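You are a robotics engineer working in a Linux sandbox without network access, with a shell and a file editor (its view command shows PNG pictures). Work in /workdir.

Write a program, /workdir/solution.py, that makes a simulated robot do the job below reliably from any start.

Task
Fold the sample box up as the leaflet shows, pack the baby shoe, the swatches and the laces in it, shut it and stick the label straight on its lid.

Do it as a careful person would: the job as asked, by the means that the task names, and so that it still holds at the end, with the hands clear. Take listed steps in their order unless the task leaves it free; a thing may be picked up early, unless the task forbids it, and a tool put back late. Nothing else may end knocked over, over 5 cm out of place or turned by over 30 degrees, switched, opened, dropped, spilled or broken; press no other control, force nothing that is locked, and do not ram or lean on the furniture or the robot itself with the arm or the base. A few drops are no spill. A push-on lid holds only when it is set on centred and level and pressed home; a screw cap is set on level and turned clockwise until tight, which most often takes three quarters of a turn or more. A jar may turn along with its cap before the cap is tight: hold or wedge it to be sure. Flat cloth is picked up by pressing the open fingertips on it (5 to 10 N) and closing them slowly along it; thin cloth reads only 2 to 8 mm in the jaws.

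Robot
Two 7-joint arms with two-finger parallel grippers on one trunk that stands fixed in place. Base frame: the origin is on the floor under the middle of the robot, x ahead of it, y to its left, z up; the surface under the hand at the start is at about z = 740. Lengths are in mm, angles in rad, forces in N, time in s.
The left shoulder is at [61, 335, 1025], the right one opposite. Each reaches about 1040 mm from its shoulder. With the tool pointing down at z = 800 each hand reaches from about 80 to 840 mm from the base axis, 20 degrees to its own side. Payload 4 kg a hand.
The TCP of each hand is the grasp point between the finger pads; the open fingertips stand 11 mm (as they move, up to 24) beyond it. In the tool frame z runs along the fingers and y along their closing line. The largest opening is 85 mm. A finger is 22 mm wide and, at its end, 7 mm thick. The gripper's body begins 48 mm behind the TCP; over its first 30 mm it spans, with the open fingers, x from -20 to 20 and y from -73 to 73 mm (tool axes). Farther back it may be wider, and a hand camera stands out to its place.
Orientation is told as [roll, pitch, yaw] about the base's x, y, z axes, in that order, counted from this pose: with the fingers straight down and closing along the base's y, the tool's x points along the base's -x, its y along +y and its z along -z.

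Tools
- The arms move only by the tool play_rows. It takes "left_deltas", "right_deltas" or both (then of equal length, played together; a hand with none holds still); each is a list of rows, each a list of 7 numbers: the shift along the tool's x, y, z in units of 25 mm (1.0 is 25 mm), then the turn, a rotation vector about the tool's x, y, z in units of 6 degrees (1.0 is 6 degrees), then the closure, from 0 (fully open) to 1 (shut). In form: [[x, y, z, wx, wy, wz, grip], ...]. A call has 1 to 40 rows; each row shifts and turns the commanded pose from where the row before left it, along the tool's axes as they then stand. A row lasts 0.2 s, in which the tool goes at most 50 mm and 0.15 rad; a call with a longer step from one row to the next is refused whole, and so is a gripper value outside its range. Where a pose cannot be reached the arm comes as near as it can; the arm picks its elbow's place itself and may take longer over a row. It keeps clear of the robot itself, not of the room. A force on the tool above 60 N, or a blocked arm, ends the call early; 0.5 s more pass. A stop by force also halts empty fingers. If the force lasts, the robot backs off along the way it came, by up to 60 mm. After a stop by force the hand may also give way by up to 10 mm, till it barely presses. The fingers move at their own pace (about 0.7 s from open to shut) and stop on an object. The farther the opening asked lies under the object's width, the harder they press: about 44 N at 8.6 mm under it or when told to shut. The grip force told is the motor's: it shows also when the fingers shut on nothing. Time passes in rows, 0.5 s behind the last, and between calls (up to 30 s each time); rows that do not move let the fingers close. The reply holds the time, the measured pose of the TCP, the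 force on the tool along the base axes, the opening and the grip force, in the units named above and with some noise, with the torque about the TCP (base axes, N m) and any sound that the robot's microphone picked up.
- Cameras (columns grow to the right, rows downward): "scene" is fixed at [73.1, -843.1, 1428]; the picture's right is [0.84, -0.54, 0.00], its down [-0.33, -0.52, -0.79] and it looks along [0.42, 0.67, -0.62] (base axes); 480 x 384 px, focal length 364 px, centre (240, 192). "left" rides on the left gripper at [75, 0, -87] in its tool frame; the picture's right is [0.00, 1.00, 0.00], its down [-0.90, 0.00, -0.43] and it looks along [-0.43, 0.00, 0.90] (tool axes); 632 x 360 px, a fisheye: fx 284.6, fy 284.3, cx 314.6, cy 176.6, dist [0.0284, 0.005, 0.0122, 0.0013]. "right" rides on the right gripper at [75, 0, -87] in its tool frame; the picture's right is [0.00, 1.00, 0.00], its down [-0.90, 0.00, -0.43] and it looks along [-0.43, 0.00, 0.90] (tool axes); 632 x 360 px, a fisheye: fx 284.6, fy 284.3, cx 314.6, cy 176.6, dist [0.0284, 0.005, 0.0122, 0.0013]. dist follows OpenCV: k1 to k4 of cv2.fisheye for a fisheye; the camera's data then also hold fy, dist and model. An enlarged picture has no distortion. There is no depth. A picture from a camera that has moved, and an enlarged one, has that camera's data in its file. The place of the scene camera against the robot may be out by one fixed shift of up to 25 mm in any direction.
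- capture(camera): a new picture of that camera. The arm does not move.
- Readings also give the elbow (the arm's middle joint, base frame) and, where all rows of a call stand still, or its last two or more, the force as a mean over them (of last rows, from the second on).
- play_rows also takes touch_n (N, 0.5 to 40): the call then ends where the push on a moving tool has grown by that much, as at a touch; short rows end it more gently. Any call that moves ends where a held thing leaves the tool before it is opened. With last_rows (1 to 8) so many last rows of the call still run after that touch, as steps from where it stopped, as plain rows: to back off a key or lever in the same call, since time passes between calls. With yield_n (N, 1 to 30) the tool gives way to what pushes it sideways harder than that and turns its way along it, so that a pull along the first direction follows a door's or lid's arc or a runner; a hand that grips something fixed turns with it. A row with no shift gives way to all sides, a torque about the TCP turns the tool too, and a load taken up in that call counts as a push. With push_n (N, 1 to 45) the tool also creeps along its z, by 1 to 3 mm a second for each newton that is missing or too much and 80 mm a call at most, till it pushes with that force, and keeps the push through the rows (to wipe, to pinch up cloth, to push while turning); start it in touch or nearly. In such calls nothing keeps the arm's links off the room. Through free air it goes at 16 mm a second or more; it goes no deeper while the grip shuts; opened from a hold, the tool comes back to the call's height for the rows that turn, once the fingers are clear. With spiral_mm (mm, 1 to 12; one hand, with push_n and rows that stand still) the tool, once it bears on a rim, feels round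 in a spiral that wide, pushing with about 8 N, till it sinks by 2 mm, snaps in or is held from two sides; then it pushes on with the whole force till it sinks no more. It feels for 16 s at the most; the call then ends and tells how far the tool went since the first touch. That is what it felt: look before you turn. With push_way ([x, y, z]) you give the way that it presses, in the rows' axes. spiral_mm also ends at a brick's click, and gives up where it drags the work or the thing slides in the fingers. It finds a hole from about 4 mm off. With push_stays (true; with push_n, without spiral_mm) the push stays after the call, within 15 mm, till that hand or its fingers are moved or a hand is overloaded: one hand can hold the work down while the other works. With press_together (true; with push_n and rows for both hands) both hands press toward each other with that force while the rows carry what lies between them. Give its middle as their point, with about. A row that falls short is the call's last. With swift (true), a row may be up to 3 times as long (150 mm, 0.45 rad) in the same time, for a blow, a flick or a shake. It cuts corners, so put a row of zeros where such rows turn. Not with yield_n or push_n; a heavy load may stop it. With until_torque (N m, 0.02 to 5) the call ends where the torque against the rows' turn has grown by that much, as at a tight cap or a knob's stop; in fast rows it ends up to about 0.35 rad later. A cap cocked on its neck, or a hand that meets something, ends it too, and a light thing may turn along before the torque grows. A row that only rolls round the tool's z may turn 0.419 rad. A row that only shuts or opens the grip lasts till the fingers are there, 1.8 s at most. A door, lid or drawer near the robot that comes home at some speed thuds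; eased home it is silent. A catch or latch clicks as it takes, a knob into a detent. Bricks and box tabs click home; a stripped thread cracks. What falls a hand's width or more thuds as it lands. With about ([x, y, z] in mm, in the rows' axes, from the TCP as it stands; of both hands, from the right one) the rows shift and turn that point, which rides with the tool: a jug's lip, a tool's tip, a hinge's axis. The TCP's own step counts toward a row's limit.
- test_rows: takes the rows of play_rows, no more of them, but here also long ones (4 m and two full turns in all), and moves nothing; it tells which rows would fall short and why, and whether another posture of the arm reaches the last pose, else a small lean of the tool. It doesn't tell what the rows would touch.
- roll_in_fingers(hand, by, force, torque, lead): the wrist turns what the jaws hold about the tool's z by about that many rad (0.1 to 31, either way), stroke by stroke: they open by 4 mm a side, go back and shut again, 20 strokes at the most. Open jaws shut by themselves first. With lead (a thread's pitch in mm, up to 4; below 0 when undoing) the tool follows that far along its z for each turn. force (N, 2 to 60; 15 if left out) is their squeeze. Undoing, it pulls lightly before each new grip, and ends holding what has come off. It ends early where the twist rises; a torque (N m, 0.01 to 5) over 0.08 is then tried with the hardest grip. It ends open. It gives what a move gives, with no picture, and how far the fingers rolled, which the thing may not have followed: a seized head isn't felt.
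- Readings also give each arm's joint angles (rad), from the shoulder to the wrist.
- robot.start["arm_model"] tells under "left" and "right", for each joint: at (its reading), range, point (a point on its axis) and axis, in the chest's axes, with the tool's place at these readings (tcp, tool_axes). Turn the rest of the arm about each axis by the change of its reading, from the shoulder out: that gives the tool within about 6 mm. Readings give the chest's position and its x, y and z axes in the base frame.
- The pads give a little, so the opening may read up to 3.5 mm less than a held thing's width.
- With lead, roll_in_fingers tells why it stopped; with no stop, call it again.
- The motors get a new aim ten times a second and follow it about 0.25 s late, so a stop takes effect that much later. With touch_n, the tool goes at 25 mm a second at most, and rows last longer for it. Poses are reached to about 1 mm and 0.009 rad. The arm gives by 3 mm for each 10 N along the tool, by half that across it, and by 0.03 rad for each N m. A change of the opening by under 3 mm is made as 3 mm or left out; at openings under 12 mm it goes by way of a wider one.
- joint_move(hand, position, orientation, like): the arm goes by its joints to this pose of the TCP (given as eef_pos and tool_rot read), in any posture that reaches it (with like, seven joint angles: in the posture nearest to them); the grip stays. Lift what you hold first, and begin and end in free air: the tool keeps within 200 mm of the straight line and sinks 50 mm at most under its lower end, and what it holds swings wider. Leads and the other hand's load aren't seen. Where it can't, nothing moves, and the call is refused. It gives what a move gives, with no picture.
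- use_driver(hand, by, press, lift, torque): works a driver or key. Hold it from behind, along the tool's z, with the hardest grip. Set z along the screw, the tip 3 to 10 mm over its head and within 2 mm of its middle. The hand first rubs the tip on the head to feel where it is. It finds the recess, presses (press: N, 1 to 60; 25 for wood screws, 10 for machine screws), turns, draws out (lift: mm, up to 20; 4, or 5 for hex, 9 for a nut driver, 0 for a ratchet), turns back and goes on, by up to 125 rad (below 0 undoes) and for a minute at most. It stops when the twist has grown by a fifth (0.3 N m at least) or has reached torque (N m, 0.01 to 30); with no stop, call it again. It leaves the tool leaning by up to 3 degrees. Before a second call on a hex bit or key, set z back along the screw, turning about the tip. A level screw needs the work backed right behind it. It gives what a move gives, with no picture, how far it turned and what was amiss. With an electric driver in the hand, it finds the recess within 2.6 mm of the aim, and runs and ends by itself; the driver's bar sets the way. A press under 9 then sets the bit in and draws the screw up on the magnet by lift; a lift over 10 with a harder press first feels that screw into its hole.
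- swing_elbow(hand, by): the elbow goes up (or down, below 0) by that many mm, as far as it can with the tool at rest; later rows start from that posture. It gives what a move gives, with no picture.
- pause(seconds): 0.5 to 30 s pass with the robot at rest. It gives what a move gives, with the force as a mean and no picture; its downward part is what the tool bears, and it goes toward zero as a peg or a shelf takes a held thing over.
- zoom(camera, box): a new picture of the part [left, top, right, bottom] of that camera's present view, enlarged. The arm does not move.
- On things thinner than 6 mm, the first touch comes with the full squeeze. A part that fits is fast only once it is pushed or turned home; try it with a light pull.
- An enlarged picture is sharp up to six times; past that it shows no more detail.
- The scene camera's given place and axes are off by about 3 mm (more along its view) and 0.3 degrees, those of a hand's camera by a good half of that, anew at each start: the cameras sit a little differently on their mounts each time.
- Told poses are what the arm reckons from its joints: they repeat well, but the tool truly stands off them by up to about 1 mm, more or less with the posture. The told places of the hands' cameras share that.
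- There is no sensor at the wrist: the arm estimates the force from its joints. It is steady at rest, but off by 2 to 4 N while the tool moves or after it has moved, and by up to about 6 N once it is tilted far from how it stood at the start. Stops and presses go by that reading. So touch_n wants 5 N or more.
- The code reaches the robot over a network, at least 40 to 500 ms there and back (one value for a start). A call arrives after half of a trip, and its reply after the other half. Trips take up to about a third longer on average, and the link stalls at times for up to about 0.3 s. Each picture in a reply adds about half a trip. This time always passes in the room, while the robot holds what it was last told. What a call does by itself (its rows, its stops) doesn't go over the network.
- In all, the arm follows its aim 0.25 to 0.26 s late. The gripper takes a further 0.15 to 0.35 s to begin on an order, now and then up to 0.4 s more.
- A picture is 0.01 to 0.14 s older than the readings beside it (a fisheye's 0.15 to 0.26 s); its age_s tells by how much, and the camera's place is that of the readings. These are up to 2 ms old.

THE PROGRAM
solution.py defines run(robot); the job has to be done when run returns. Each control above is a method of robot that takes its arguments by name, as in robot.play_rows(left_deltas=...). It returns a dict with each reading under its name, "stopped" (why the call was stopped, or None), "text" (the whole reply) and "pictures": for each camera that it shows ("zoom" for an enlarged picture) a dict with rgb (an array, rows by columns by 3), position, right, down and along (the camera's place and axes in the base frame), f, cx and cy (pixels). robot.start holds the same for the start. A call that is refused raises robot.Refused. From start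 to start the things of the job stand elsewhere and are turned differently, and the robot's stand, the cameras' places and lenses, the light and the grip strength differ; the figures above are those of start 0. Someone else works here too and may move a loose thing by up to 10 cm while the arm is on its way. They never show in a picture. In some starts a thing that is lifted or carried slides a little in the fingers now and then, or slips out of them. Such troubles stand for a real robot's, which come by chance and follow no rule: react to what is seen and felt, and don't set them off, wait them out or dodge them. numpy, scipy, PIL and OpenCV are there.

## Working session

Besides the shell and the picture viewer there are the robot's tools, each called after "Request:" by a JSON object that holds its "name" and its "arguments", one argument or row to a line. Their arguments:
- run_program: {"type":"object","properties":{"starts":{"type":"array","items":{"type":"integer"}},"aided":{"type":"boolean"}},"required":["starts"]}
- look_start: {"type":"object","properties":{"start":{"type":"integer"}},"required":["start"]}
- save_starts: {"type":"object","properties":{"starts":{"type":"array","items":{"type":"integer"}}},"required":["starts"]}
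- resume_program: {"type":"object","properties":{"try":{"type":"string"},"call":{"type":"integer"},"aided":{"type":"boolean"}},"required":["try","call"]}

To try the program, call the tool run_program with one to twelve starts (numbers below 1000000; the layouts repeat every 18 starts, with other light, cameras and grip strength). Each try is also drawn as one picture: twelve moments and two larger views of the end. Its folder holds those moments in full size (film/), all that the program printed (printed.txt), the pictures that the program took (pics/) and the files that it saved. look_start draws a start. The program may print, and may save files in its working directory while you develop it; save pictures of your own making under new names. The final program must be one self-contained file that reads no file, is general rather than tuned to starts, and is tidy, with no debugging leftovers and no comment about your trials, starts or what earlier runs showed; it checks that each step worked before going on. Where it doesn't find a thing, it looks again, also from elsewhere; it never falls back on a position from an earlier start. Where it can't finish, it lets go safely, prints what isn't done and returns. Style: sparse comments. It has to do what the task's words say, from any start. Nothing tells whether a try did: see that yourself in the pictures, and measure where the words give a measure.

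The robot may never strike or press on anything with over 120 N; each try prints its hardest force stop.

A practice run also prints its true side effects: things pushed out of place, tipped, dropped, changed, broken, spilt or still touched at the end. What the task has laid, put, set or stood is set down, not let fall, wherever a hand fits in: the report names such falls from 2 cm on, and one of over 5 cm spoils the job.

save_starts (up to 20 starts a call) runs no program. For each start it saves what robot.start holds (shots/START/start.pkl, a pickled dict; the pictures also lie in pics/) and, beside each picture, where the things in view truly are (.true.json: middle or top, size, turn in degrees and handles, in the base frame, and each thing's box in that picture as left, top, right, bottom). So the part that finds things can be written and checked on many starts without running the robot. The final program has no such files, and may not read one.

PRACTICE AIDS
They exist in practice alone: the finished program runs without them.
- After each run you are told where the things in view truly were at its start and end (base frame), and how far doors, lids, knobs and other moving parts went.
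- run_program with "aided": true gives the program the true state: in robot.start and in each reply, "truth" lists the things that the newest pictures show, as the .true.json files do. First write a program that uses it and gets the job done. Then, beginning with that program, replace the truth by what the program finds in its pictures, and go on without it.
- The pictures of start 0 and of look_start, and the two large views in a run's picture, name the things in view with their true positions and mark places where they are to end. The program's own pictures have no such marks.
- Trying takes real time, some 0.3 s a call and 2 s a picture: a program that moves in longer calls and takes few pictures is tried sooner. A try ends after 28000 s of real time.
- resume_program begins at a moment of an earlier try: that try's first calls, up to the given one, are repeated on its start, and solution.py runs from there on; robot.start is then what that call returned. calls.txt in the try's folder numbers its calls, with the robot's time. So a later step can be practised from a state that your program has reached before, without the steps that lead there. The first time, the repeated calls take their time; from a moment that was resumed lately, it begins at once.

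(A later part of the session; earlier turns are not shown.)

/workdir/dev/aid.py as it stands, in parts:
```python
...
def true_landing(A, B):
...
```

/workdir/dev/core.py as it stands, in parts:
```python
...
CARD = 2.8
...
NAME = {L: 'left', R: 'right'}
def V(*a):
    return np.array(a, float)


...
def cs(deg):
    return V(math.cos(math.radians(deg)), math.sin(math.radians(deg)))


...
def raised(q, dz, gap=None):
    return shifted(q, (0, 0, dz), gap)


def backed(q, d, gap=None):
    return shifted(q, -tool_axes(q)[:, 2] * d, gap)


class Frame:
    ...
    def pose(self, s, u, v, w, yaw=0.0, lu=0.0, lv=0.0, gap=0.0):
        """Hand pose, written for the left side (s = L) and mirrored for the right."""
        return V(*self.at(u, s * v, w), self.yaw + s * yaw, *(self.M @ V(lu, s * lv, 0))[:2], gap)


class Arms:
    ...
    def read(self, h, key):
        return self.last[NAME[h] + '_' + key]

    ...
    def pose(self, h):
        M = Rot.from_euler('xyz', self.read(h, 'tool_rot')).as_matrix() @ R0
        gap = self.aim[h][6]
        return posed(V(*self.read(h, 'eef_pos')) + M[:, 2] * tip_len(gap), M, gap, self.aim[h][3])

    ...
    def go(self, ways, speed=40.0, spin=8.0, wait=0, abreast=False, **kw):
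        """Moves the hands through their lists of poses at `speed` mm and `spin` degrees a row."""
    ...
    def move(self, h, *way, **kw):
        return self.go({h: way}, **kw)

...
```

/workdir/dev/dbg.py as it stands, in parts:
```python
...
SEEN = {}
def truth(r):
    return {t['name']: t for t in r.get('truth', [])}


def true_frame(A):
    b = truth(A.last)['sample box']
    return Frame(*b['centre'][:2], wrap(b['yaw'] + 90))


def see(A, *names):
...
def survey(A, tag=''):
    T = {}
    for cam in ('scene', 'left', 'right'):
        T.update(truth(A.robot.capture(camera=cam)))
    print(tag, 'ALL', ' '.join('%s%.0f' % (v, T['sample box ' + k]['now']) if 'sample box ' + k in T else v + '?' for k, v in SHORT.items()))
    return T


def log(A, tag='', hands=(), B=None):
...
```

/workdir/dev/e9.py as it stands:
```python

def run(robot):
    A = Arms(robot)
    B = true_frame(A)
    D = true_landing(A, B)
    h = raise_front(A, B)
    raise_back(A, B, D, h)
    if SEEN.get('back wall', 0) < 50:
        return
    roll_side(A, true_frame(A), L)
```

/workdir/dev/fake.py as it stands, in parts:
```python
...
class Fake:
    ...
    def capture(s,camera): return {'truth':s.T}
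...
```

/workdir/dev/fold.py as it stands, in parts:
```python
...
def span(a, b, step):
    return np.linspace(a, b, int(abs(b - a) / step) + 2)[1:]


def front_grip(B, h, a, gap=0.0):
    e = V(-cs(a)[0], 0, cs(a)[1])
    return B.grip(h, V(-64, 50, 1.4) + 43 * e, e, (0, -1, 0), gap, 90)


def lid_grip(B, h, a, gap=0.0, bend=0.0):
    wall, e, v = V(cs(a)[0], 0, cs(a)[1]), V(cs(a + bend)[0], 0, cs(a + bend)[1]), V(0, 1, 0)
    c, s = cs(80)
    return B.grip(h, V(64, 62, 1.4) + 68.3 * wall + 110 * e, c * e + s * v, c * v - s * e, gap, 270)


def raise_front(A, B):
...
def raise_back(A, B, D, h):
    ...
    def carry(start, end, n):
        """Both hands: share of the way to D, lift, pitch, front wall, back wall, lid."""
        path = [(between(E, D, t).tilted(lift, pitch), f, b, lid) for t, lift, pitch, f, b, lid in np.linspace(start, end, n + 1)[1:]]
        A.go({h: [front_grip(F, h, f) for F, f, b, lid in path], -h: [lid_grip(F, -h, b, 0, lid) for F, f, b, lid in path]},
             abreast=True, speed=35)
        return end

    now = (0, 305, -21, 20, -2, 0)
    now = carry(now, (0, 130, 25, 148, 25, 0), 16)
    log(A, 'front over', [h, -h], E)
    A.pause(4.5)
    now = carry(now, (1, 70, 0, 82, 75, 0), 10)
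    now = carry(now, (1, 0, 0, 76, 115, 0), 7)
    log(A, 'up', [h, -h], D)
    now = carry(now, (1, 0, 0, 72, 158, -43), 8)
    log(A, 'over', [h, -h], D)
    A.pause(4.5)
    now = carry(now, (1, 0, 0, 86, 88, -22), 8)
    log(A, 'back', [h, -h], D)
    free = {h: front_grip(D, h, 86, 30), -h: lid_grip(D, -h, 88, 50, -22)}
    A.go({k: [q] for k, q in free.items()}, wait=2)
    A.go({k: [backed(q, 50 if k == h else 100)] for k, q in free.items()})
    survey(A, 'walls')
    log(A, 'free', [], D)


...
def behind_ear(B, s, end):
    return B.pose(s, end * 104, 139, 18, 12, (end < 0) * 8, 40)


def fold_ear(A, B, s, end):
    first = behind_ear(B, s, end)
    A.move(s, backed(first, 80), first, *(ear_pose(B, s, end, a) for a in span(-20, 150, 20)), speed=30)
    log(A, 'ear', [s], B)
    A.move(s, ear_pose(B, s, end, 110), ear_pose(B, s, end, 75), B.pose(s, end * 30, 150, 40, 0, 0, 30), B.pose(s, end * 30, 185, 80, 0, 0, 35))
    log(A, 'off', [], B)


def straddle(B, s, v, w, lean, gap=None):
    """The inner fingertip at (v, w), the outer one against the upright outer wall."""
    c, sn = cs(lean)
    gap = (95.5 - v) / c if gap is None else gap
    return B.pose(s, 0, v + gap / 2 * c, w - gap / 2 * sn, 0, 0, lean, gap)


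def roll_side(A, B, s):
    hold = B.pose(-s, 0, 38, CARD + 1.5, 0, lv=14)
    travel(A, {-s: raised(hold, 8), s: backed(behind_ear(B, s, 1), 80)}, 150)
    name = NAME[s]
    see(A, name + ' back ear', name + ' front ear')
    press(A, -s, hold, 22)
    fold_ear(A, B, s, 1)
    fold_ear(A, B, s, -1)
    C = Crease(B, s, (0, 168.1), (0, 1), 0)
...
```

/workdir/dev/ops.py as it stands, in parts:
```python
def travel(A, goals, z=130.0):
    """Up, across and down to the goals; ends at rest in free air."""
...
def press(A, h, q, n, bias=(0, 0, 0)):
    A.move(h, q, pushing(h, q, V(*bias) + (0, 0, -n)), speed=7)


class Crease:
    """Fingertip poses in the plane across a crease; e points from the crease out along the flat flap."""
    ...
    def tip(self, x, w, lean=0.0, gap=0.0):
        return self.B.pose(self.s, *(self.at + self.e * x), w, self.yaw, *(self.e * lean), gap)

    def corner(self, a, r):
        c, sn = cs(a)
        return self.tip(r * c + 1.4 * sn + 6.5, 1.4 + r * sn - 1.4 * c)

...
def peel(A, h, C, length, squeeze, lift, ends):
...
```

Request:
{"name": "run_program", "arguments": {
  "starts": [8,12],
  "aided": true
}}

```text
start 8: the program ran to its end; ended at 126 s after 59 calls; force stops 0; side effects: none; picture: runs/021_start8/film.png
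truly, at the start (base frame, mm): sample box middle [387.0, -6.0, 741.0], turned -94.0 degrees; baby shoe middle [378.0, -318.0, 762.0], turned -71.0 degrees; sample box inside top [391.0, -6.0, 743.0], turned -94.0 degrees; swatches middle [501.0, -303.0, 748.0], turned -14.0 degrees; laces middle [342.0, 334.0, 749.0], turned 126.0 degrees; label middle [545.0, 301.0, 815.0], turned -74.0 degrees; sample box right inner wall middle [373.0, -207.0, 741.0], turned to 0.0 degrees (shut 90.0, open 0.0); sample box right back ear middle [475.0, -131.0, 741.0], turned to 0.0 degrees (shut 90.0, open 0.0); sample box right wall top middle [376.0, -171.0, 741.0], turned to 0.0 degrees (shut 90.0, open 0.0); sample box right outer wall middle [378.0, -133.0, 741.0], turned to 0.0 degrees (shut 90.0, open 0.0); sample box right lid wing middle [574.0, -127.0, 741.0], turned to 0.0 degrees (shut 90.0, open 0.0); football boot middle [483.0, -458.0, 775.0], turned 90.0 degrees; leaflet middle [742.0, -367.0, 873.0], turned -91.0 degrees; sample box left wall top middle [399.0, 158.0, 741.0], turned to 0.0 degrees (shut 90.0, open 0.0); sample box left inner wall middle [402.0, 195.0, 741.0], turned to 0.0 degrees (shut 90.0, open 0.0); sample box left outer wall middle [396.0, 121.0, 741.0], turned to 0.0 degrees (shut 90.0, open 0.0)
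truly, at the end (base frame, mm): sample box middle [390.0, 13.0, 741.0], turned -95.0 degrees; baby shoe middle [378.0, -318.0, 762.0], turned -71.0 degrees; sample box inside top [394.0, 13.0, 743.0], turned -95.0 degrees; swatches middle [501.0, -303.0, 748.0], turned -14.0 degrees; laces middle [342.0, 334.0, 749.0], turned 126.0 degrees; label middle [545.0, 301.0, 815.0], turned -74.0 degrees; sample box left back ear middle [444.0, 107.0, 781.0], turned to 74.3 degrees (shut 90.0, open 0.0); sample box left front ear middle [355.0, 114.0, 778.0], turned to 73.9 degrees (shut 90.0, open 0.0); sample box left lid wing middle [510.0, 111.0, 863.0], turned to -0.2 degrees (shut 90.0, open 0.0); sample box right lid wing middle [493.0, -103.0, 863.0], turned to 0.1 degrees (shut 90.0, open 0.0); sample box left outer wall middle [400.0, 140.0, 742.0], turned to 0.1 degrees (shut 90.0, open 0.0); sample box lid middle [501.0, 4.0, 862.0], turned to -10.8 degrees (shut 90.0, open 0.0); sample box left inner wall middle [404.0, 196.0, 771.0], turned to 61.4 degrees (shut 90.0, open 0.0); sample box right front ear middle [308.0, -99.0, 773.0], turned to -5.9 degrees (shut 90.0, open 0.0); sample box right back ear middle [454.0, -111.0, 773.0], turned to -2.1 degrees (shut 90.0, open 0.0); sample box front wall middle [320.0, 18.0, 775.0], turned to 80.2 degrees (shut 90.0, open 0.0)
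truly, parts that move: sample box right inner wall turns from 90 (shut) to 0 (open) degrees: 0 at the start, 0 to 0 on the way, -0 at the end; sample box right back ear turns from 90 (shut) to 0 (open) degrees: 0 at the start, -2.2 to 0.2 on the way, -2.1 at the end; sample box right wall top turns from 90 (shut) to 0 (open) degrees: 0 at the start, -0.1 to 0 on the way, -0 at the end; sample box right outer wall turns from 90 (shut) to 0 (open) degrees: 0 at the start, -2.1 to 0.3 on the way, 0.1 at the end; sample box right lid wing turns from 90 (shut) to 0 (open) degrees: 0 at the start, 0 to 0.1 on the way, 0.1 at the end; sample box left wall top turns from 90 (shut) to 0 (open) degrees: 0 at the start, 0 to 11.7 on the way, -0 at the end; sample box left inner wall turns from 90 (shut) to 0 (open) degrees: 0 at the start, 0 to 96.9 on the way, 61.4 at the end; sample box left outer wall turns from 90 (shut) to 0 (open) degrees: 0 at the start, -0.1 to 2.5 on the way, 0.1 at the end
landing [19.0, 400.0, 20.0, -5.0, 24.0]
push L64.2 t13 r[-134.7 -32.0 -0.3] d[8 1 1] f[-14 3 1] l[10.3 -24.1 3.8] d[-11 3 -16] f[12 -2 28] box388,-6,741,-4/0
a20 t15 r[-128.6 -32.6 21.5] d[8 2 1] f[-12 1 2] box391,-6,741,-3/0 F19
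a82 t17 r[-80.2 -31.9 63.4] d[2 0 -2] f[-5 -1 4] F78
at wall -1 t23 r[-82.1 -50.6 40.4] d[-1 1 -0] f[1 -1 3] w64 F42
pinched t28 r[-81.8 -49.0 42.1] d[-1 -1 -2] f[1 1 5] w3 box390,-6,742,-4/0 F62
not listed ('back wall', 'lid')
air t33 r[-96.6 -50.1 335.2] d[1 0 -1] f[1 -1 1] w3 l[246.7 161.3 218.0] d[1 -1 -1] f[8 -1 -1] w85 box442,0,1021,0/21 F20
air t37
lid t39 r[-96.5 -50.0 335.1] d[0 -0 -1] f[0 -1 1] w3 l[220.1 62.9 191.9] d[0 -1 -1] f[7 -3 1] w3 box442,0,1022,0/21
front over t43 r[-40.4 -48.0 169.6] d[-1 -2 -2] f[-1 2 3] w6 l[166.1 62.9 322.3] d[-0 -1 -0] f[8 -2 -4] w3 box443,2,896,1/26 F140 B25 Lid1 RFe-5 RO-2
up t54 r[-74.1 -49.0 46.2] d[-0 -1 -3] f[0 -1 6] w3 l[-11.6 62.0 164.0] d[0 -0 -1] f[8 -2 2] w3 box400,20,743,-5/1 F77 B113 LFe-6 RFe-6 RO0
over t56 r[-79.7 -49.0 44.8] d[2 -1 -3] f[-6 0 6] w3 l[-44.7 61.9 139.8] d[-1 0 -13] f[12 3 28] w5 box400,20,741,-5/0 F70 B137 Lid-15 LBe-2
back t64 r[-67.4 -49.1 46.6] d[0 -1 -2] f[-3 -0 4] w3 l[110.8 61.9 171.0] d[0 0 -1] f[7 -1 -0] w3 box399,20,742,-5/1 F86 B85 Lid-19 RBe-2
walls ALL F84 B77 Lid-11 T0 LFe? LBe-2 RFe-6 RBe-2 LO? LT? LI? RO0 RT-0 RI? LW-0 RW0
free t67 box391,17,741,-5/0 F84 B77 Lid-11
not listed ('left back ear', 'left front ear')
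ear t85 l[30.7 57.5 17.5] d[0 -0 1] f[4 2 2] LBe147
off t87 B74 LBe76
ear t91 l[-30.3 56.4 17.2] d[-1 1 1] f[4 -0 1] F82 LFe148
off t94 F80 LFe76
ears t96 l[0.1 247.4 7.7] d[-0 0 0] f[3 -1 1]
push L63.8 t99 l[-0.5 238.4 0.1] d[0 -7 -1] f[2 11 5] r[-0.4 -38.8 2.8] d[-3 -3 -10] f[0 -2 19] box390,16,741,-5/0
a20 t101 l[-1.0 232.0 21.0] d[1 -5 0] f[1 10 2] box390,13,741,-5/0 LT9 LI9
a88 t104 l[-0.8 177.0 66.0] d[-0 -0 -4] f[3 1 11] LT4 LI80
hem t106 l[-0.0 242.8 18.0] d[0 1 0] f[4 0 1] LT1 LI39
under t108 l[0.5 164.6 15.7] d[-0 -3 0] f[8 7 -0] LO2 LT12 LI97
upright t110 l[0.4 102.7 55.7] d[-0 0 0] f[6 -0 0] LO0 LT-0 LI89
astride t112 l[0.2 87.6 69.2] d[-0 0 0] f[4 -0 1] w33 LI61
level t114 l[-0.1 75.0 53.1] d[0 1 0] f[5 1 2] w51
down t118 l[0.5 80.7 36.9] d[-0 1 0] f[3 -0 1] w28 LFe74 LBe75
down t119 l[0.9 86.7 33.5] d[-1 1 0] f[3 -1 1] w16
squeezed t121 l[0.0 89.3 32.5] d[-0 1 0] f[3 -1 1]
open t123 l[-0.4 89.2 32.3] d[0 1 1] f[3 -1 2] w25
free t124
side ALL F80 B? Lid-11 T? LFe74 LBe74 RFe-6 RBe-2 LO0 LT? LI61 RO? RT? RI? LW-0 RW0

start 12: the program ran to its end; ended at 106 s after 59 calls; force stops 0; side effects: none; picture: runs/021_start12/film.png
truly, at the start (base frame, mm): sample box middle [532.0, 60.0, 741.0], turned -81.0 degrees; baby shoe middle [625.0, -255.0, 762.0], turned -11.0 degrees; sample box inside top [536.0, 60.0, 743.0], turned -81.0 degrees; swatches middle [333.0, -173.0, 748.0], turned 163.0 degrees; laces middle [340.0, 398.0, 749.0], turned -23.0 degrees; label middle [623.0, 323.0, 815.0], turned -94.0 degrees; label feeder middle [660.0, 321.0, 777.0], turned -94.0 degrees; sample box left inner wall middle [500.0, 259.0, 741.0], turned to 0.0 degrees (shut 90.0, open 0.0); sample box left wall top middle [506.0, 222.0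, 741.0], turned to 0.0 degrees (shut 90.0, open 0.0); sample box left outer wall middle [512.0, 186.0, 741.0], turned to 0.0 degrees (shut 90.0, open 0.0); sample box right wall top middle [559.0, -103.0, 741.0], turned to 0.0 degrees (shut 90.0, open 0.0); sample box left back ear middle [609.0, 192.0, 741.0], turned to 0.0 degrees (shut 90.0, open 0.0); sample box right inner wall middle [565.0, -139.0, 741.0], turned to 0.0 degrees (shut 90.0, open 0.0); sample box right outer wall middle [553.0, -66.0, 741.0], turned to 0.0 degrees (shut 90.0, open 0.0); sample box right front ear middle [456.0, -73.0, 741.0], turned to -0.0 degrees (shut 90.0, open 0.0); sample box right back ear middle [647.0, -42.0, 741.0], turned to 0.0 degrees (shut 90.0, open 0.0)
truly, at the end (base frame, mm): sample box middle [452.0, -9.0, 741.0], turned -90.0 degrees; baby shoe middle [625.0, -255.0, 762.0], turned -11.0 degrees; sample box inside top [456.0, -9.0, 743.0], turned -90.0 degrees; swatches middle [333.0, -173.0, 748.0], turned 163.0 degrees; laces middle [340.0, 398.0, 749.0], turned -23.0 degrees; label middle [623.0, 323.0, 815.0], turned -94.0 degrees; sample box left back ear middle [498.0, 90.0, 780.0], turned to 72.1 degrees (shut 90.0, open 0.0); sample box left front ear middle [409.0, 88.0, 779.0], turned to 74.5 degrees (shut 90.0, open 0.0); sample box left lid wing middle [564.0, 98.0, 863.0], turned to 0.1 degrees (shut 90.0, open 0.0); sample box right lid wing middle [564.0, -117.0, 863.0], turned to 0.0 degrees (shut 90.0, open 0.0); sample box left outer wall middle [451.0, 118.0, 742.0], turned to 0.1 degrees (shut 90.0, open 0.0); sample box lid middle [564.0, -9.0, 862.0], turned to -12.6 degrees (shut 90.0, open 0.0); sample box right front ear middle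 [380.0, -128.0, 773.0], turned to -4.1 degrees (shut 90.0, open 0.0); sample box right back ear middle [527.0, -128.0, 772.0], turned to -5.6 degrees (shut 90.0, open 0.0); sample box left inner wall middle [451.0, 175.0, 771.0], turned to 60.7 degrees (shut 90.0, open 0.0); sample box back wall middle [525.0, -9.0, 774.0], turned to 74.3 degrees (shut 90.0, open 0.0)
truly, parts that move: sample box left inner wall turns from 90 (shut) to 0 (open) degrees: 0 at the start, 0 to 100.8 on the way, 60.7 at the end; sample box left wall top turns from 90 (shut) to 0 (open) degrees: 0 at the start, -0.1 to 11.2 on the way, -0.1 at the end; sample box left outer wall turns from 90 (shut) to 0 (open) degrees: 0 at the start, -0.1 to 2.2 on the way, 0.1 at the end; sample box right wall top turns from 90 (shut) to 0 (open) degrees: 0 at the start, 0 to 0 on the way, 0 at the end; sample box left back ear turns from 90 (shut) to 0 (open) degrees: 0 at the start, -19.4 to 149.1 on the way, 72.1 at the end; sample box right inner wall turns from 90 (shut) to 0 (open) degrees: 0 at the start, 0 to 0 on the way, -0 at the end; sample box right outer wall turns from 90 (shut) to 0 (open) degrees: 0 at the start, -1.9 to 0.4 on the way, 0.1 at the end; sample box right front ear turns from 90 (shut) to 0 (open) degrees: -0 at the start, -16.8 to -0 on the way, -4.1 at the end
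 0.0, 0.0, 31.0]
push L65.6 t10 r[-136.1 -30.6 0.3] d[9 -1 1] f[-13 1 0] l[8.9 -24.6 4.4] d[-11 4 -19] f[6 -4 26] box532,60,741,9/0
a20 t12 r[-132.5 -30.4 21.5] d[10 -1 3] f[-11 2 -0] F18
a82 t14 r[-80.9 -30.5 66.8] d[1 -1 -4] f[-4 0 9] box533,60,741,9/0 F80
at wall -1 t19 r[-83.6 -50.4 40.0] d[1 0 0] f[2 1 2] w64 box532,60,741,9/0 F42
pinched t23 r[-83.5 -50.5 40.5] d[1 0 -0] f[1 1 1] w3 box533,59,741,9/0 F63
not listed ('back wall', 'lid')
air t28 r[-96.8 -50.7 334.2] d[1 1 0] f[2 1 0] w3 l[246.1 160.3 217.0] d[1 0 0] f[-2 -4 -1] w85 box441,-1,1021,0/22 F19
air t30
lid t32 r[-96.8 -50.6 334.3] d[1 1 0] f[2 1 1] w3 l[219.1 62.1 190.9] d[1 -0 -0] f[-2 -6 0] w3 box441,-1,1022,0/22
front over t35 r[-39.7 -48.7 169.9] d[-1 -1 -3] f[-0 0 6] w3 l[165.1 61.6 320.7] d[1 0 1] f[-1 -4 -6] w3 box443,1,895,0/21 F140 B34 Lid-2 RFe-5 RO-2
up t45 r[-75.2 -50.4 44.6] d[1 0 -1] f[-2 -0 3] w3 l[-11.8 62.2 163.4] d[0 -0 -0] f[-0 -4 1] w3 box459,-1,742,0/0 F77 B113 Lid2 LFe-4 RO0
over t47 r[-80.3 -50.5 43.3] d[3 1 -1] f[-6 -4 8] w3 l[-45.0 62.0 140.3] d[-1 -0 -14] f[4 -2 27] w5 box458,-1,741,0/0 F70 B139 Lid-18 LBe-4
back t55 r[-68.0 -50.3 45.2] d[1 0 -1] f[-1 0 1] w3 l[110.3 61.3 170.7] d[1 1 -1] f[-1 -4 2] w3 box459,-1,742,0/0 F86 B87 Lid-20 LBe-6 RBe-6
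walls ALL F83 B78 Lid-13 T? LFe? LBe-6 RFe-4 RBe-6 LO? LT? LI? RO0 RT0 RI? LW0 RW0
free t57 box453,-5,741,0/0 F83 B78 Lid-13
not listed ('left back ear', 'left front ear')
ear t71 l[32.7 56.6 17.9] d[-2 0 0] f[-2 -2 -1] B74 LBe149
off t74 LBe76
ear t78 l[-29.3 56.5 17.6] d[-2 1 0] f[0 -1 1] F81 LFe147
off t80 F80 LFe75
ears t83 l[0.0 246.7 8.1] d[-0 1 -0] f[-0 -0 2]
push L64.2 t84 l[-0.6 238.8 0.1] d[-0 -7 -1] f[0 12 6] r[-0.4 -39.5 2.8] d[-4 -2 -11] f[1 -0 20] box453,-6,741,0/0
a20 t86 l[-1.0 232.7 21.4] d[0 -6 0] f[-2 9 3] box453,-9,741,0/0 LT9 LI9
a88 t88 l[-1.2 176.6 66.2] d[-0 0 -4] f[-1 2 10] LT4 LI81
hem t90 l[0.6 242.9 18.3] d[-1 1 -0] f[0 0 0] LT1 LI38
under t92 l[0.6 164.3 15.1] d[-1 -2 1] f[-2 5 1] LO2 LT11 LI101
upright t94 l[1.4 101.7 56.3] d[-1 1 -0] f[-1 -2 0] LO0 LT-0 LI62
astride t96 l[1.3 86.8 69.4] d[-1 1 -0] f[-2 -2 -0] w32
level t97 l[1.1 75.2 53.4] d[-1 1 0] f[-3 -3 0] w52 LBe74
down t100 l[1.6 80.8 36.8] d[-2 0 0] f[-0 -0 1] w29 LBe73
down t101 l[1.4 86.1 33.4] d[-1 1 1] f[0 0 1] w16
squeezed t103 l[1.4 89.2 32.4] d[-1 1 1] f[-1 -1 1]
open t104 l[1.0 89.5 32.5] d[-1 0 1] f[-1 -0 0] w25 LBe72
free t106 box452,-9,741,0/0
side ALL F? B74 Lid-13 T? LFe74 LBe72 RFe-4 RBe-6 LO0 LT? LI61 RO? RT? RI? LW0 RW0
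```

```bash
cd /workdir/dev; python3 - <<'EOF'
s=open('fold.py').read()
s=s.replace("now = carry(now, (0, 130, 25, 148, 25, 0), 16)","now = carry(now, (0, 130, 25, 143, 25, 0), 16)")
s=s.replace("now = carry(now, (1, 0, 0, 72, 158, -43), 8)","now = carry(now, (1, 0, 0, 74, 144, -27), 8)")
s=s.replace("now = carry(now, (1, 0, 0, 86, 88, -22), 8)","now = carry(now, (1, 0, 0, 84, 79, -12), 8)")
s=s.replace("free = {h: front_grip(D, h, 86, 30), -h: lid_grip(D, -h, 88, 50, -22)}","free = {h: front_grip(D, h, 84, 30), -h: lid_grip(D, -h, 79, 60, -12)}")
i=s.index('def roll_side')
s=s[:i]+'''def hem_grip(B, s, outer, inner, gap=0.0):
    """The pinch on the inner wall, with the outer and the inner wall at these angles to the table."""
    hem = V(93.3, 1.4) + 68 * cs(outer) + 6.8 * cs(0.85 * outer + 0.15 * inner)
    return B.pose(s, 0, *(hem + 43 * cs(inner)), 0, 0, 90 - inner, gap)


def side_hold(B, s):
    return B.pose(-s, 0, 38, CARD + 1.5, 0, lv=14)


def fold_ears(A, B, s):
    hold = side_hold(B, s)
    travel(A, {-s: raised(hold, 8), s: backed(behind_ear(B, s, 1), 80)}, 150)
    press(A, -s, hold, 24, 4 * s * B.M[:, 1])
    fold_ear(A, B, s, 1)
    fold_ear(A, B, s, -1)


def lift_side(A, B, s):
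    name = NAME[s]
    C = Crease(B, s, (0, 168.1), (0, 1), 0)
    A.move(s, C.tip(80, 90), raised(C.corner(0, 73), 8))
    log(A, 'ears', [s], B)
    see(A, name + ' inner wall', name + ' outer wall', name + ' wall top')
    peel(A, s, C, 66, lambda a: 11 - a / 20, 2.5, (20, 92))
    A.move(s, C.tip(45, 80), backed(hem_grip(B, s, 0, 64, 72), 45), hem_grip(B, s, 0, 64, 72), speed=25)
    log(A, 'hem', [s], B)
    A.move(s, hem_grip(B, s, 0, 64), wait=3)
    log(A, 'pinched', [s], B)
    A.move(s, *(hem_grip(B, s, a, 64 + a / 2) for a in span(0, 84, 15)), speed=20)
    log(A, 'lifted', [s], B)
    A.move(s, hem_grip(B, s, 50, 86), hem_grip(B, s, 50, 86, 40), backed(hem_grip(B, s, 50, 86, 40), 45), speed=20)
    log(A, 'let go', [s], B)


def roll_side(A, B, s):
    A.move(s, straddle(B, s, 195, 140, 25, 33), straddle(B, s, 190, 80, 42, 33))
    log(A, 'behind', [s], B)
    A.move(s, *(straddle(B, s, v, w, 45, 33) for v, w in ((150, 78), (115, 86), (90, 88), (76, 84))), speed=15)
    log(A, 'astride', [s], B)
    A.move(s, straddle(B, s, 64, 76, 45), straddle(B, s, 56, 70, 40), speed=6, spin=4)
    log(A, 'level', [s], B)
    A.robot.capture(camera='scene')
    A.move(s, *(straddle(B, s, *p) for p in ((55, 59, 28), (59, 48, 15), (67, 38, 3))), speed=6, spin=4)
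    log(A, 'down', [s], B)
    A.move(s, straddle(B, s, 79, 34, 0), speed=4)
    log(A, 'down', [s], B)
    A.move(s, B.pose(s, 0, 90, 33), wait=3)
    log(A, 'squeezed', [s], B)
    A.move(s, B.pose(s, 0, 90, 33, gap=25), wait=2)
    log(A, 'open', [s], B)
    A.go({s: [B.pose(s, 0, 90, 100, gap=25)], -s: [backed(side_hold(B, s), 100)]})
    log(A, 'free', [], B)
    survey(A, 'side')
'''
open('fold.py','w').write(s)
open('e9.py','w').write('''

def run(robot):
    A = Arms(robot)
    B = true_frame(A)
    D = true_landing(A, B)
    h = raise_front(A, B)
    raise_back(A, B, D, h)
    if SEEN.get('back wall', 0) < 50:
        return
    for s in (L, R):
        B = true_frame(A)
        fold_ears(A, B, s)
        lift_side(A, B, s)
        roll_side(A, B, s)
''')
EOF
./mk.sh dev/core.py dev/dbg.py dev/aid.py dev/ops.py dev/fold.py dev/e9.py; NEAR=20 python3 fake.py 8 12 5 3
```

```text
=== start 8
landing [19.0, 400.0, 20.0, -5.0, 24.0]
push L63.5;a20;a82;at wall -1;pinched;air;air;lid;front over;up;over;back;free;ear;off;ear;off;ears;push L62.0;a20;a92;hem;pinched;lifted;let go;behind;astride;level;down;down;squeezed;open;free;ear;off;[!! right SHORT 0 lim[4] q[ -7  45 -38 133  13  -4 143]]ear;off;ears;push L62.0;a20;a92;hem;pinched;lifted;let go;behind;astride;level;down;down;squeezed;open;free;t 155.20000000000002
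=== start 12
landing [29.0, 460.0, 0.0, 0.0, 31.0]
push L63.5;a20;a82;at wall -1;pinched;air;air;lid;front over;up;over;back;free;ear;off;ear;off;ears;push L62.0;a20;a92;hem;pinched;lifted;let go;behind;astride;level;down;down;squeezed;open;free;ear;off;ear;off;ears;push L62.0;a20;a92;hem;pinched;lifted;let go;behind;astride;level;down;down;squeezed;open;free;t 155.4
=== start 5
landing [17.0, 465.0, -10.0, -20.0, 30.0]
push L63.5;a20;a82;at wall -1;pinched;air;air;lid;front over;up;over;back;free;[!! left SHORT 0 lim[7] q[-18  79 -65  42  24  83 172]]ear;off;ear;off;ears;push L62.0;a20;a92;hem;pinched;lifted;let go;behind;astride;level;down;down;squeezed;open;free;ear;off;ear;off;ears;push L62.0;a20;a92;hem;pinched;lifted;let go;behind;astride;level;down;down;squeezed;open;free;t 155.6
=== start 3
landing [29.0, 400.0, 0.0, 0.0, 30.0]
push L63.5;a20;a82;at wall 1;pinched;air;air;lid;front over;up;over;back;free;[!! left SHORT 0 lim[7] q[-48  57 -60 112  13  30 156]]ear;off;[!! left SHORT 0 lim[4] q[ -5  45 -37 133  11  -5 143]]ear;off;ears;push L62.0;a20;a92;hem;pinched;lifted;let go;behind;astride;level;down;down;squeezed;open;free;ear;off;ear;off;ears;push L62.0;a20;a92;hem;pinched;lifted;let go;behind;astride;level;down;down;squeezed;open;free;t 156.5
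```

```bash
cd /workdir/dev; python3 - <<'EOF'
s=open('dbg.py').read()
s=s.replace("""    b = truth(A.last)['sample box']
    return""","""    b = truth(A.last).get('sample box') or truth(A.robot.capture(camera='scene'))['sample box']
    return""")
open('dbg.py','w').write(s)
EOF
./mk.sh dev/core.py dev/dbg.py dev/aid.py dev/ops.py dev/fold.py dev/e9.py
```

```text
(no output)
```

Request:
{"name": "run_program", "arguments": {
  "starts": [12],
  "aided": true
}}

```text
start 12: the program ran to its end; ended at 160 s after 85 calls; force stops 3, the hardest at 76 N; side effects: sample box right inner is still touched; picture: runs/022_start12/film.png
truly, at the start (base frame, mm): sample box middle [532.0, 60.0, 741.0], turned -81.0 degrees; baby shoe middle [625.0, -255.0, 762.0], turned -11.0 degrees; sample box inside top [536.0, 60.0, 743.0], turned -81.0 degrees; swatches middle [333.0, -173.0, 748.0], turned 163.0 degrees; laces middle [340.0, 398.0, 749.0], turned -23.0 degrees; label middle [623.0, 323.0, 815.0], turned -94.0 degrees; label feeder middle [660.0, 321.0, 777.0], turned -94.0 degrees; sample box left inner wall middle [500.0, 259.0, 741.0], turned to 0.0 degrees (shut 90.0, open 0.0); sample box left wall top middle [506.0, 222.0, 741.0], turned to 0.0 degrees (shut 90.0, open 0.0); sample box left outer wall middle [512.0, 186.0, 741.0], turned to 0.0 degrees (shut 90.0, open 0.0); sample box right wall top middle [559.0, -103.0, 741.0], turned to 0.0 degrees (shut 90.0, open 0.0); sample box left back ear middle [609.0, 192.0, 741.0], turned to 0.0 degrees (shut 90.0, open 0.0); sample box right inner wall middle [565.0, -139.0, 741.0], turned to 0.0 degrees (shut 90.0, open 0.0); sample box right outer wall middle [553.0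, -66.0, 741.0], turned to 0.0 degrees (shut 90.0, open 0.0); sample box right front ear middle [456.0, -73.0, 741.0], turned to -0.0 degrees (shut 90.0, open 0.0); sample box right back ear middle [647.0, -42.0, 741.0], turned to 0.0 degrees (shut 90.0, open 0.0)
truly, at the end (base frame, mm): sample box middle [456.0, -8.0, 741.0], turned -90.0 degrees; baby shoe middle [625.0, -255.0, 762.0], turned -11.0 degrees; sample box inside top [460.0, -8.0, 743.0], turned -90.0 degrees; swatches middle [367.0, -169.0, 748.0], turned -180.0 degrees; laces middle [340.0, 398.0, 749.0], turned -23.0 degrees; label middle [623.0, 323.0, 815.0], turned -94.0 degrees; sample box right inner wall middle [455.0, -92.0, 831.0], turned to 71.4 degrees (shut 90.0, open 0.0); sample box right wall top middle [455.0, -120.0, 811.0], turned to 3.7 degrees (shut 90.0, open 0.0); sample box right outer wall middle [455.0, -110.0, 774.0], turned to 74.6 degrees (shut 90.0, open 0.0); sample box left inner wall middle [457.0, 128.0, 828.0], turned to 56.9 degrees (shut 90.0, open 0.0); sample box right front ear middle [409.0, -101.0, 781.0], turned to 84.0 degrees (shut 90.0, open 0.0); sample box right back ear middle [507.0, -102.0, 783.0], turned to 82.4 degrees (shut 90.0, open 0.0); sample box left front ear middle [409.0, 90.0, 781.0], turned to 74.4 degrees (shut 90.0, open 0.0); sample box left back ear middle [509.0, 90.0, 783.0], turned to 73.1 degrees (shut 90.0, open 0.0); sample box left wall top middle [457.0, 135.0, 793.0], turned to 1.2 degrees (shut 90.0, open 0.0); sample box left outer wall middle [457.0, 109.0, 766.0], turned to 46.3 degrees (shut 90.0, open 0.0)
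truly, parts that move: sample box left inner wall turns from 90 (shut) to 0 (open) degrees: 0 at the start, 0 to 102.2 on the way, 56.9 at the end; sample box left wall top turns from 90 (shut) to 0 (open) degrees: 0 at the start, -1.1 to 10.8 on the way, 1.2 at the end; sample box left outer wall turns from 90 (shut) to 0 (open) degrees: 0 at the start, -0.1 to 93.7 on the way, 46.3 at the end; sample box right wall top turns from 90 (shut) to 0 (open) degrees: 0 at the start, -1 to 11.7 on the way, 3.7 at the end; sample box left back ear turns from 90 (shut) to 0 (open) degrees: 0 at the start, -1.3 to 146.7 on the way, 73.1 at the end; sample box right inner wall turns from 90 (shut) to 0 (open) degrees: 0 at the start, 0 to 99.6 on the way, 71.4 at the end; sample box right outer wall turns from 90 (shut) to 0 (open) degrees: 0 at the start, -1.8 to 94.7 on the way, 74.6 at the end; sample box right front ear turns from 90 (shut) to 0 (open) degrees: -0 at the start, -10.1 to 149.2 on the way, 84 at the end
en t112 l[2.2 77.1 68.1] d[0 0 0] f[-0 2 11] w28 box455,-8,741,-1/0 LT5 LI101 STOP: |stops so far: 1, the hardest at 60 N |stopped in row 3 (left hand): the force on the tool passed its limit at 60 N (the readings are from after the stop); the commanded pose is now the measured one
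free t112 box454,-13,741,-1/0 LFe84 LBe82 LO74 LT4 LI74 STOP: |stopped in row 2 (left hand): the held thing left the tool; the commanded pose is now the measured one
side ALL F73 B66 Lid? T? LFe84 LBe82 RFe-1 RBe-1 LO74 LT4 LI74 RO0 RT? RI? LW? RW?
ear t120 r[31.0 -55.8 18.4] d[-0 -1 -0] f[1 -2 0] box454,-14,741,-1/0 B70 LFe75 LBe74 RBe147 LO47 LT1 LI57
off t122 RBe73
ear t126 r[-30.4 -56.3 18.2] d[-1 -1 -0] f[2 -1 -1] box454,-15,741,0/0 F78 RFe149
off t128 RFe75
ears t130 r[-0.4 -246.1 7.6] d[0 -2 0] f[1 -0 2]
push L65.2 t132 r[-0.7 -239.8 0.0] d[0 8 -0] f[2 -15 5] l[-0.4 37.2 2.8] d[-5 1 -11] f[1 1 22] box454,-14,741,0/0
a20 t134 r[-1.4 -234.9 21.5] d[1 7 1] f[1 -12 3] box454,-13,741,0/0 RT9 RI10
a92 t137 r[-1.8 -171.3 63.8] d[1 -1 -0] f[1 -2 2] RT11 RI83
hem t139 r[-0.6 -185.2 40.6] d[1 -2 1] f[1 -1 1] w73 RT0 RI39
pinched t140 r[0.1 -184.9 40.6] d[-0 -2 1] f[2 2 1] w3 RO3 RT4 RI56
lifted t143 r[-0.5 -88.3 116.8] d[1 -1 0] f[-2 -2 -5] w3 box454,-14,743,0/1 F74 B67 RFe88 RO85 RT-1 RI21
let go t146 r[0.1 -146.0 147.8] d[-0 -1 -1] f[1 -0 0] w40 box454,-14,741,0/0 RT0 RI34
behind t147 r[-0.2 -200.6 69.8] d[0 -2 -1] f[1 -0 1] w33 RO39
astride t150 r[0.6 -86.7 73.1] d[-1 -1 -1] f[2 -2 2] w33 B66 RFe99 RBe96 RO93 RT6 RI56
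level t152 r[-0.2 -74.3 54.1] d[0 -1 -1] f[1 -1 4] w52 RFe106 RBe101 RO95 RT12 RI83
down t154 r[0.4 -73.0 63.5] d[-0 -8 -26] f[-13 -6 52] w36 F73 RBe100 RT9 RI94
down t156 r[0.5 -75.6 64.0] d[-1 -12 -30] f[-15 -2 58] w34 RFe100 RBe94 RO92 RT7 RI99
squeezed t158 r[2.8 -77.0 68.0] d[0 0 0] f[-1 -4 9] w28 box456,-11,741,0/0 RFe94 RBe93 RT5 STOP: |stops so far: 2, the hardest at 62 N |stopped in row 3 (right hand): the force on the tool passed its limit at 62 N (the readings are from after the stop); the commanded pose is now the measured one
open t158 r[4.7 -77.6 71.0] d[0 0 0] f[0 -1 8] w24 box457,-11,741,1/0 RFe97 RBe95 RT7 RI96 STOP: |stops so far: 3, the hardest at 76 N |stopped in row 2 (right hand): the force on the tool passed its limit at 76 N (the readings are from after the stop); the commanded pose is now the measured one
free t160 box456,-8,741,0/0 RFe84 RBe82 RO75 RT4 RI71
side ALL F? B? Lid? T? LFe74 LBe73 RFe84 RBe82 LO46 LT1 LI57 RO75 RT4 RI71 LW? RW?
```

```bash
cd /workdir; cut -c1-200 runs/022_start12/printed.txt | sed -n 8,36p; ls runs/022_start12/film runs/022_start12/pics | tr '\n' ' '; awk '{printf "%s:%s:%s ", $1,$2,substr($4,1,4)}' runs/022_start12/calls.txt
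```

```text
air t28 r[-96.4 -50.4 334.4] d[0 0 0] f[1 0 1] w3 l[246.6 160.3 217.4] d[1 0 -0] f[-3 -5 -1] w85 box440,-1,1021,0/22 F19
air t30 box441,-1,1021,0/22
lid t32 r[-96.4 -50.4 334.2] d[0 0 0] f[2 1 1] w3 l[220.0 61.9 190.3] d[0 0 0] f[-2 -6 0] w3 box441,-1,1022,0/22
front over t36 r[-44.1 -50.0 170.2] d[-0 -0 -1] f[-2 -1 3] w3 l[165.8 61.4 321.4] d[0 1 1] f[0 -4 -3] w3 box441,-1,897,0/23 F139 B28 RFe-4 RO-2
up t45 r[-75.3 -50.5 44.2] d[1 0 -1] f[-2 -1 6] w3 l[-12.3 62.1 163.9] d[1 -0 -1] f[1 -4 1] w3 box459,-1,742,0/0 F76 B114 Lid2 LFe-1 RFe-1 RO0
over t48 r[-77.0 -50.6 43.8] d[1 1 -1] f[-3 -3 2] w3 l[-40.8 62.1 145.2] d[-0 -0 -6] f[1 -3 12] w3 box459,-1,741,0/0 F74 B135 Lid-15
back t55 r[-68.7 -50.8 44.6] d[0 1 -0] f[-2 -0 1] w3 l[119.2 61.5 170.5] d[1 0 -1] f[-1 -4 3] w3 box460,-2,742,0/0 F84 B79 Lid-11 LBe-1 RBe-1
walls ALL F82 B73 Lid-6 T? LFe-1 LBe-1 RFe-1 RBe-1 LO? LT? LI? RO0 RT-0 RI? LW0 RW?
free t58 box455,-6,741,-1/0 F82 B73 Lid-6
ear t72 l[30.8 56.7 18.7] d[0 0 -1] f[-2 -1 1] B70 LBe147
off t75 LBe74
ear t79 l[-30.7 55.8 17.7] d[-0 1 0] f[-0 -2 1] box455,-5,741,-1/0 F79 LFe148
off t81 F78 LFe75
ears t84 l[-0.1 246.9 8.3] d[0 1 -0] f[-0 -1 2]
push L65.4 t86 l[-0.4 240.0 0.1] d[-0 -9 -1] f[1 12 5] r[0.1 -37.6 2.7] d[-5 -0 -11] f[2 -4 21] box455,-6,741,-1/0
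a20 t88 l[-0.8 235.2 21.5] d[0 -7 1] f[-0 11 3] box454,-7,741,-1/0 LT9 LI10
a92 t90 l[-0.5 172.0 66.9] d[-1 1 -3] f[0 2 10] LT5 LI86
hem t92 l[-0.8 185.4 40.7] d[1 1 0] f[-0 -3 1] w71 LT1 LI40
pinched t94 l[-0.2 185.5 41.2] d[0 1 0] f[-1 -4 1] w3 LO3 LT4 LI56
lifted t97 l[0.2 89.0 116.7] d[-0 -0 0] f[-0 1 -6] w3 box454,-6,742,-1/1 F74 B66 LFe88 LBe87 LO85 LT-1 LI21
let go t99 l[0.4 146.9 147.2] d[-0 0 -0] f[0 -1 0] w40 box454,-6,741,-1/0 LBe74 LT-0 LI35
behind t101 l[-0.2 201.2 69.4] d[0 1 -0] f[-1 -3 -1] w33 LO39
astride t103 l[0.0 87.7 73.3] d[-0 -0 -1] f[-1 -0 1] w33 F73 B65 LFe93 LBe92 LO91 LT6 LI59
level t105 l[0.0 74.7 54.5] d[-0 1 -1] f[-0 -2 1] w52 LFe102 LBe99 LO94 LT11 LI84
down t108 l[0.7 74.2 63.5] d[-1 7 -26] f[-11 5 51] w36 LFe100 LBe96 LT8 LI97
down t109 l[0.6 76.2 63.4] d[-1 11 -29] f[-13 2 57] w35 LFe94 LBe93 LO92 LT6 LI101
squeezed t110 l[0.7 76.9 63.1] d[-1 13 -30] f[-11 -2 57] w34 LFe92 LBe92 LI102
open t112 l[2.2 77.1 68.1] d[0 0 0] f[-0 2 11] w28 box455,-8,741,-1/0 LT5 LI101 STOP: |stops so far: 1, the hardest at 60 N |stopped in row 3 (left hand): the force on the tool passed its limit at 60 
free t112 box454,-13,741,-1/0 LFe84 LBe82 LO74 LT4 LI74 STOP: |stopped in row 2 (left hand): the held thing left the tool; the commanded pose is now the measured one
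runs/022_start12/film: 00_0s.png 01_12s.png 02_23s.png 03_41s.png 04_58s.png 05_67s.png 06_87s.png 07_99s.png 08_111s.png 09_128s.png 10_146s.png 11_160s.png  runs/022_start12/pics: 000_left.json 000_left.png 000_right.json 000_right.png 000_scene.json 000_scene.png 001_left.json 001_left.png 002_right.json 002_right.png 003_scene.json 003_scene.png 006_left.json 006_left.png 019_left.json 019_left.png 020_right.json 020_right.png 021_scene.json 021_scene.png 038_scene.json 038_scene.png 039_left.json 039_left.png 040_right.json 040_right.png 051_left.json 051_left.png 066_scene.json 066_scene.png 073_scene.json 073_scene.png 074_left.json 074_left.png 075_right.json 075_right.png 085_left.json 085_left.png 098_scene.json 098_scene.png 104_scene.json 104_scene.png 105_left.json 105_left.png 106_right.json 106_right.png 1:0.1:capt 2:0.2:capt 3:0.4:capt 4:6.4:play 5:6.5:capt 6:8.2:play 7:9.9:play 8:11.5:play 9:13.9:play 10:16.6:paus 11:18.9:play 12:20.3:play 13:23.1:play 14:27.8:play 15:27.9:capt 16:28.0:capt 17:28.2:capt 18:29.8:play 19:31.6:play 20:35.5:play 21:40.6:paus 22:43.5:play 23:45.4:play 24:47.7:play 25:52.9:paus 26:55.1:play 27:56.3:play 28:58.2:play 29:58.3:capt 30:58.5:capt 31:58.6:capt 32:67.4:play 33:68.8:play 34:72.2:play 35:74.8:play 36:79.1:play 37:80.9:play 38:83.9:play 39:84.0:capt 40:85.9:play 41:87.5:play 42:90.1:play 43:92.4:play 44:93.8:play 45:96.8:play 46:99.0:play 47:100.9:play 48:103.3:play 49:104.9:play 50:105.0:capt 51:107.7:play 52:109.2:play 53:110.5:play 54:111.6:play 55:112.5:play 56:112.6:capt 57:112.8:capt 58:112.9:capt 59:115.7:play 60:117.1:play 61:120.5:play 62:122.3:play 63:126.5:play 64:128.3:play 65:130.5:play 66:130.6:capt 67:132.5:play 68:134.1:play 69:136.7:play 70:139.1:play 71:140.4:play 72:143.4:play 73:145.7:play 74:147.4:play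 75:150.1:play 76:151.7:play 77:151.8:capt 78:154.4:play 79:156.4:play 80:157.5:play 81:158.5:play 82:159.7:play 83:159.8:capt 84:160.0:capt 85:160.1:capt 
```

```bash
cd /workdir/runs/022_start12; python3 - <<'EOF'
from PIL import Image
ims=[]
for f,b in (('pics/074_left.png',None),('pics/075_right.png',None),('pics/105_left.png',None),('pics/106_right.png',None)):
    ims.append(Image.open(f).convert('RGB'))
W=Image.new('RGB',(1264,720+420))
for k,i in enumerate(ims): W.paste(i,(632*(k%2),360*(k//2)))
for k,f in enumerate(('pics/066_scene.png','pics/098_scene.png','pics/104_scene.png')):
    W.paste(Image.open(f).convert('RGB').crop((110,100,250,240)).resize((420,420),Image.LANCZOS),(421*k,720))
W.save('/workdir/tmp/a.png')
EOF
```

```text
(no output)
```

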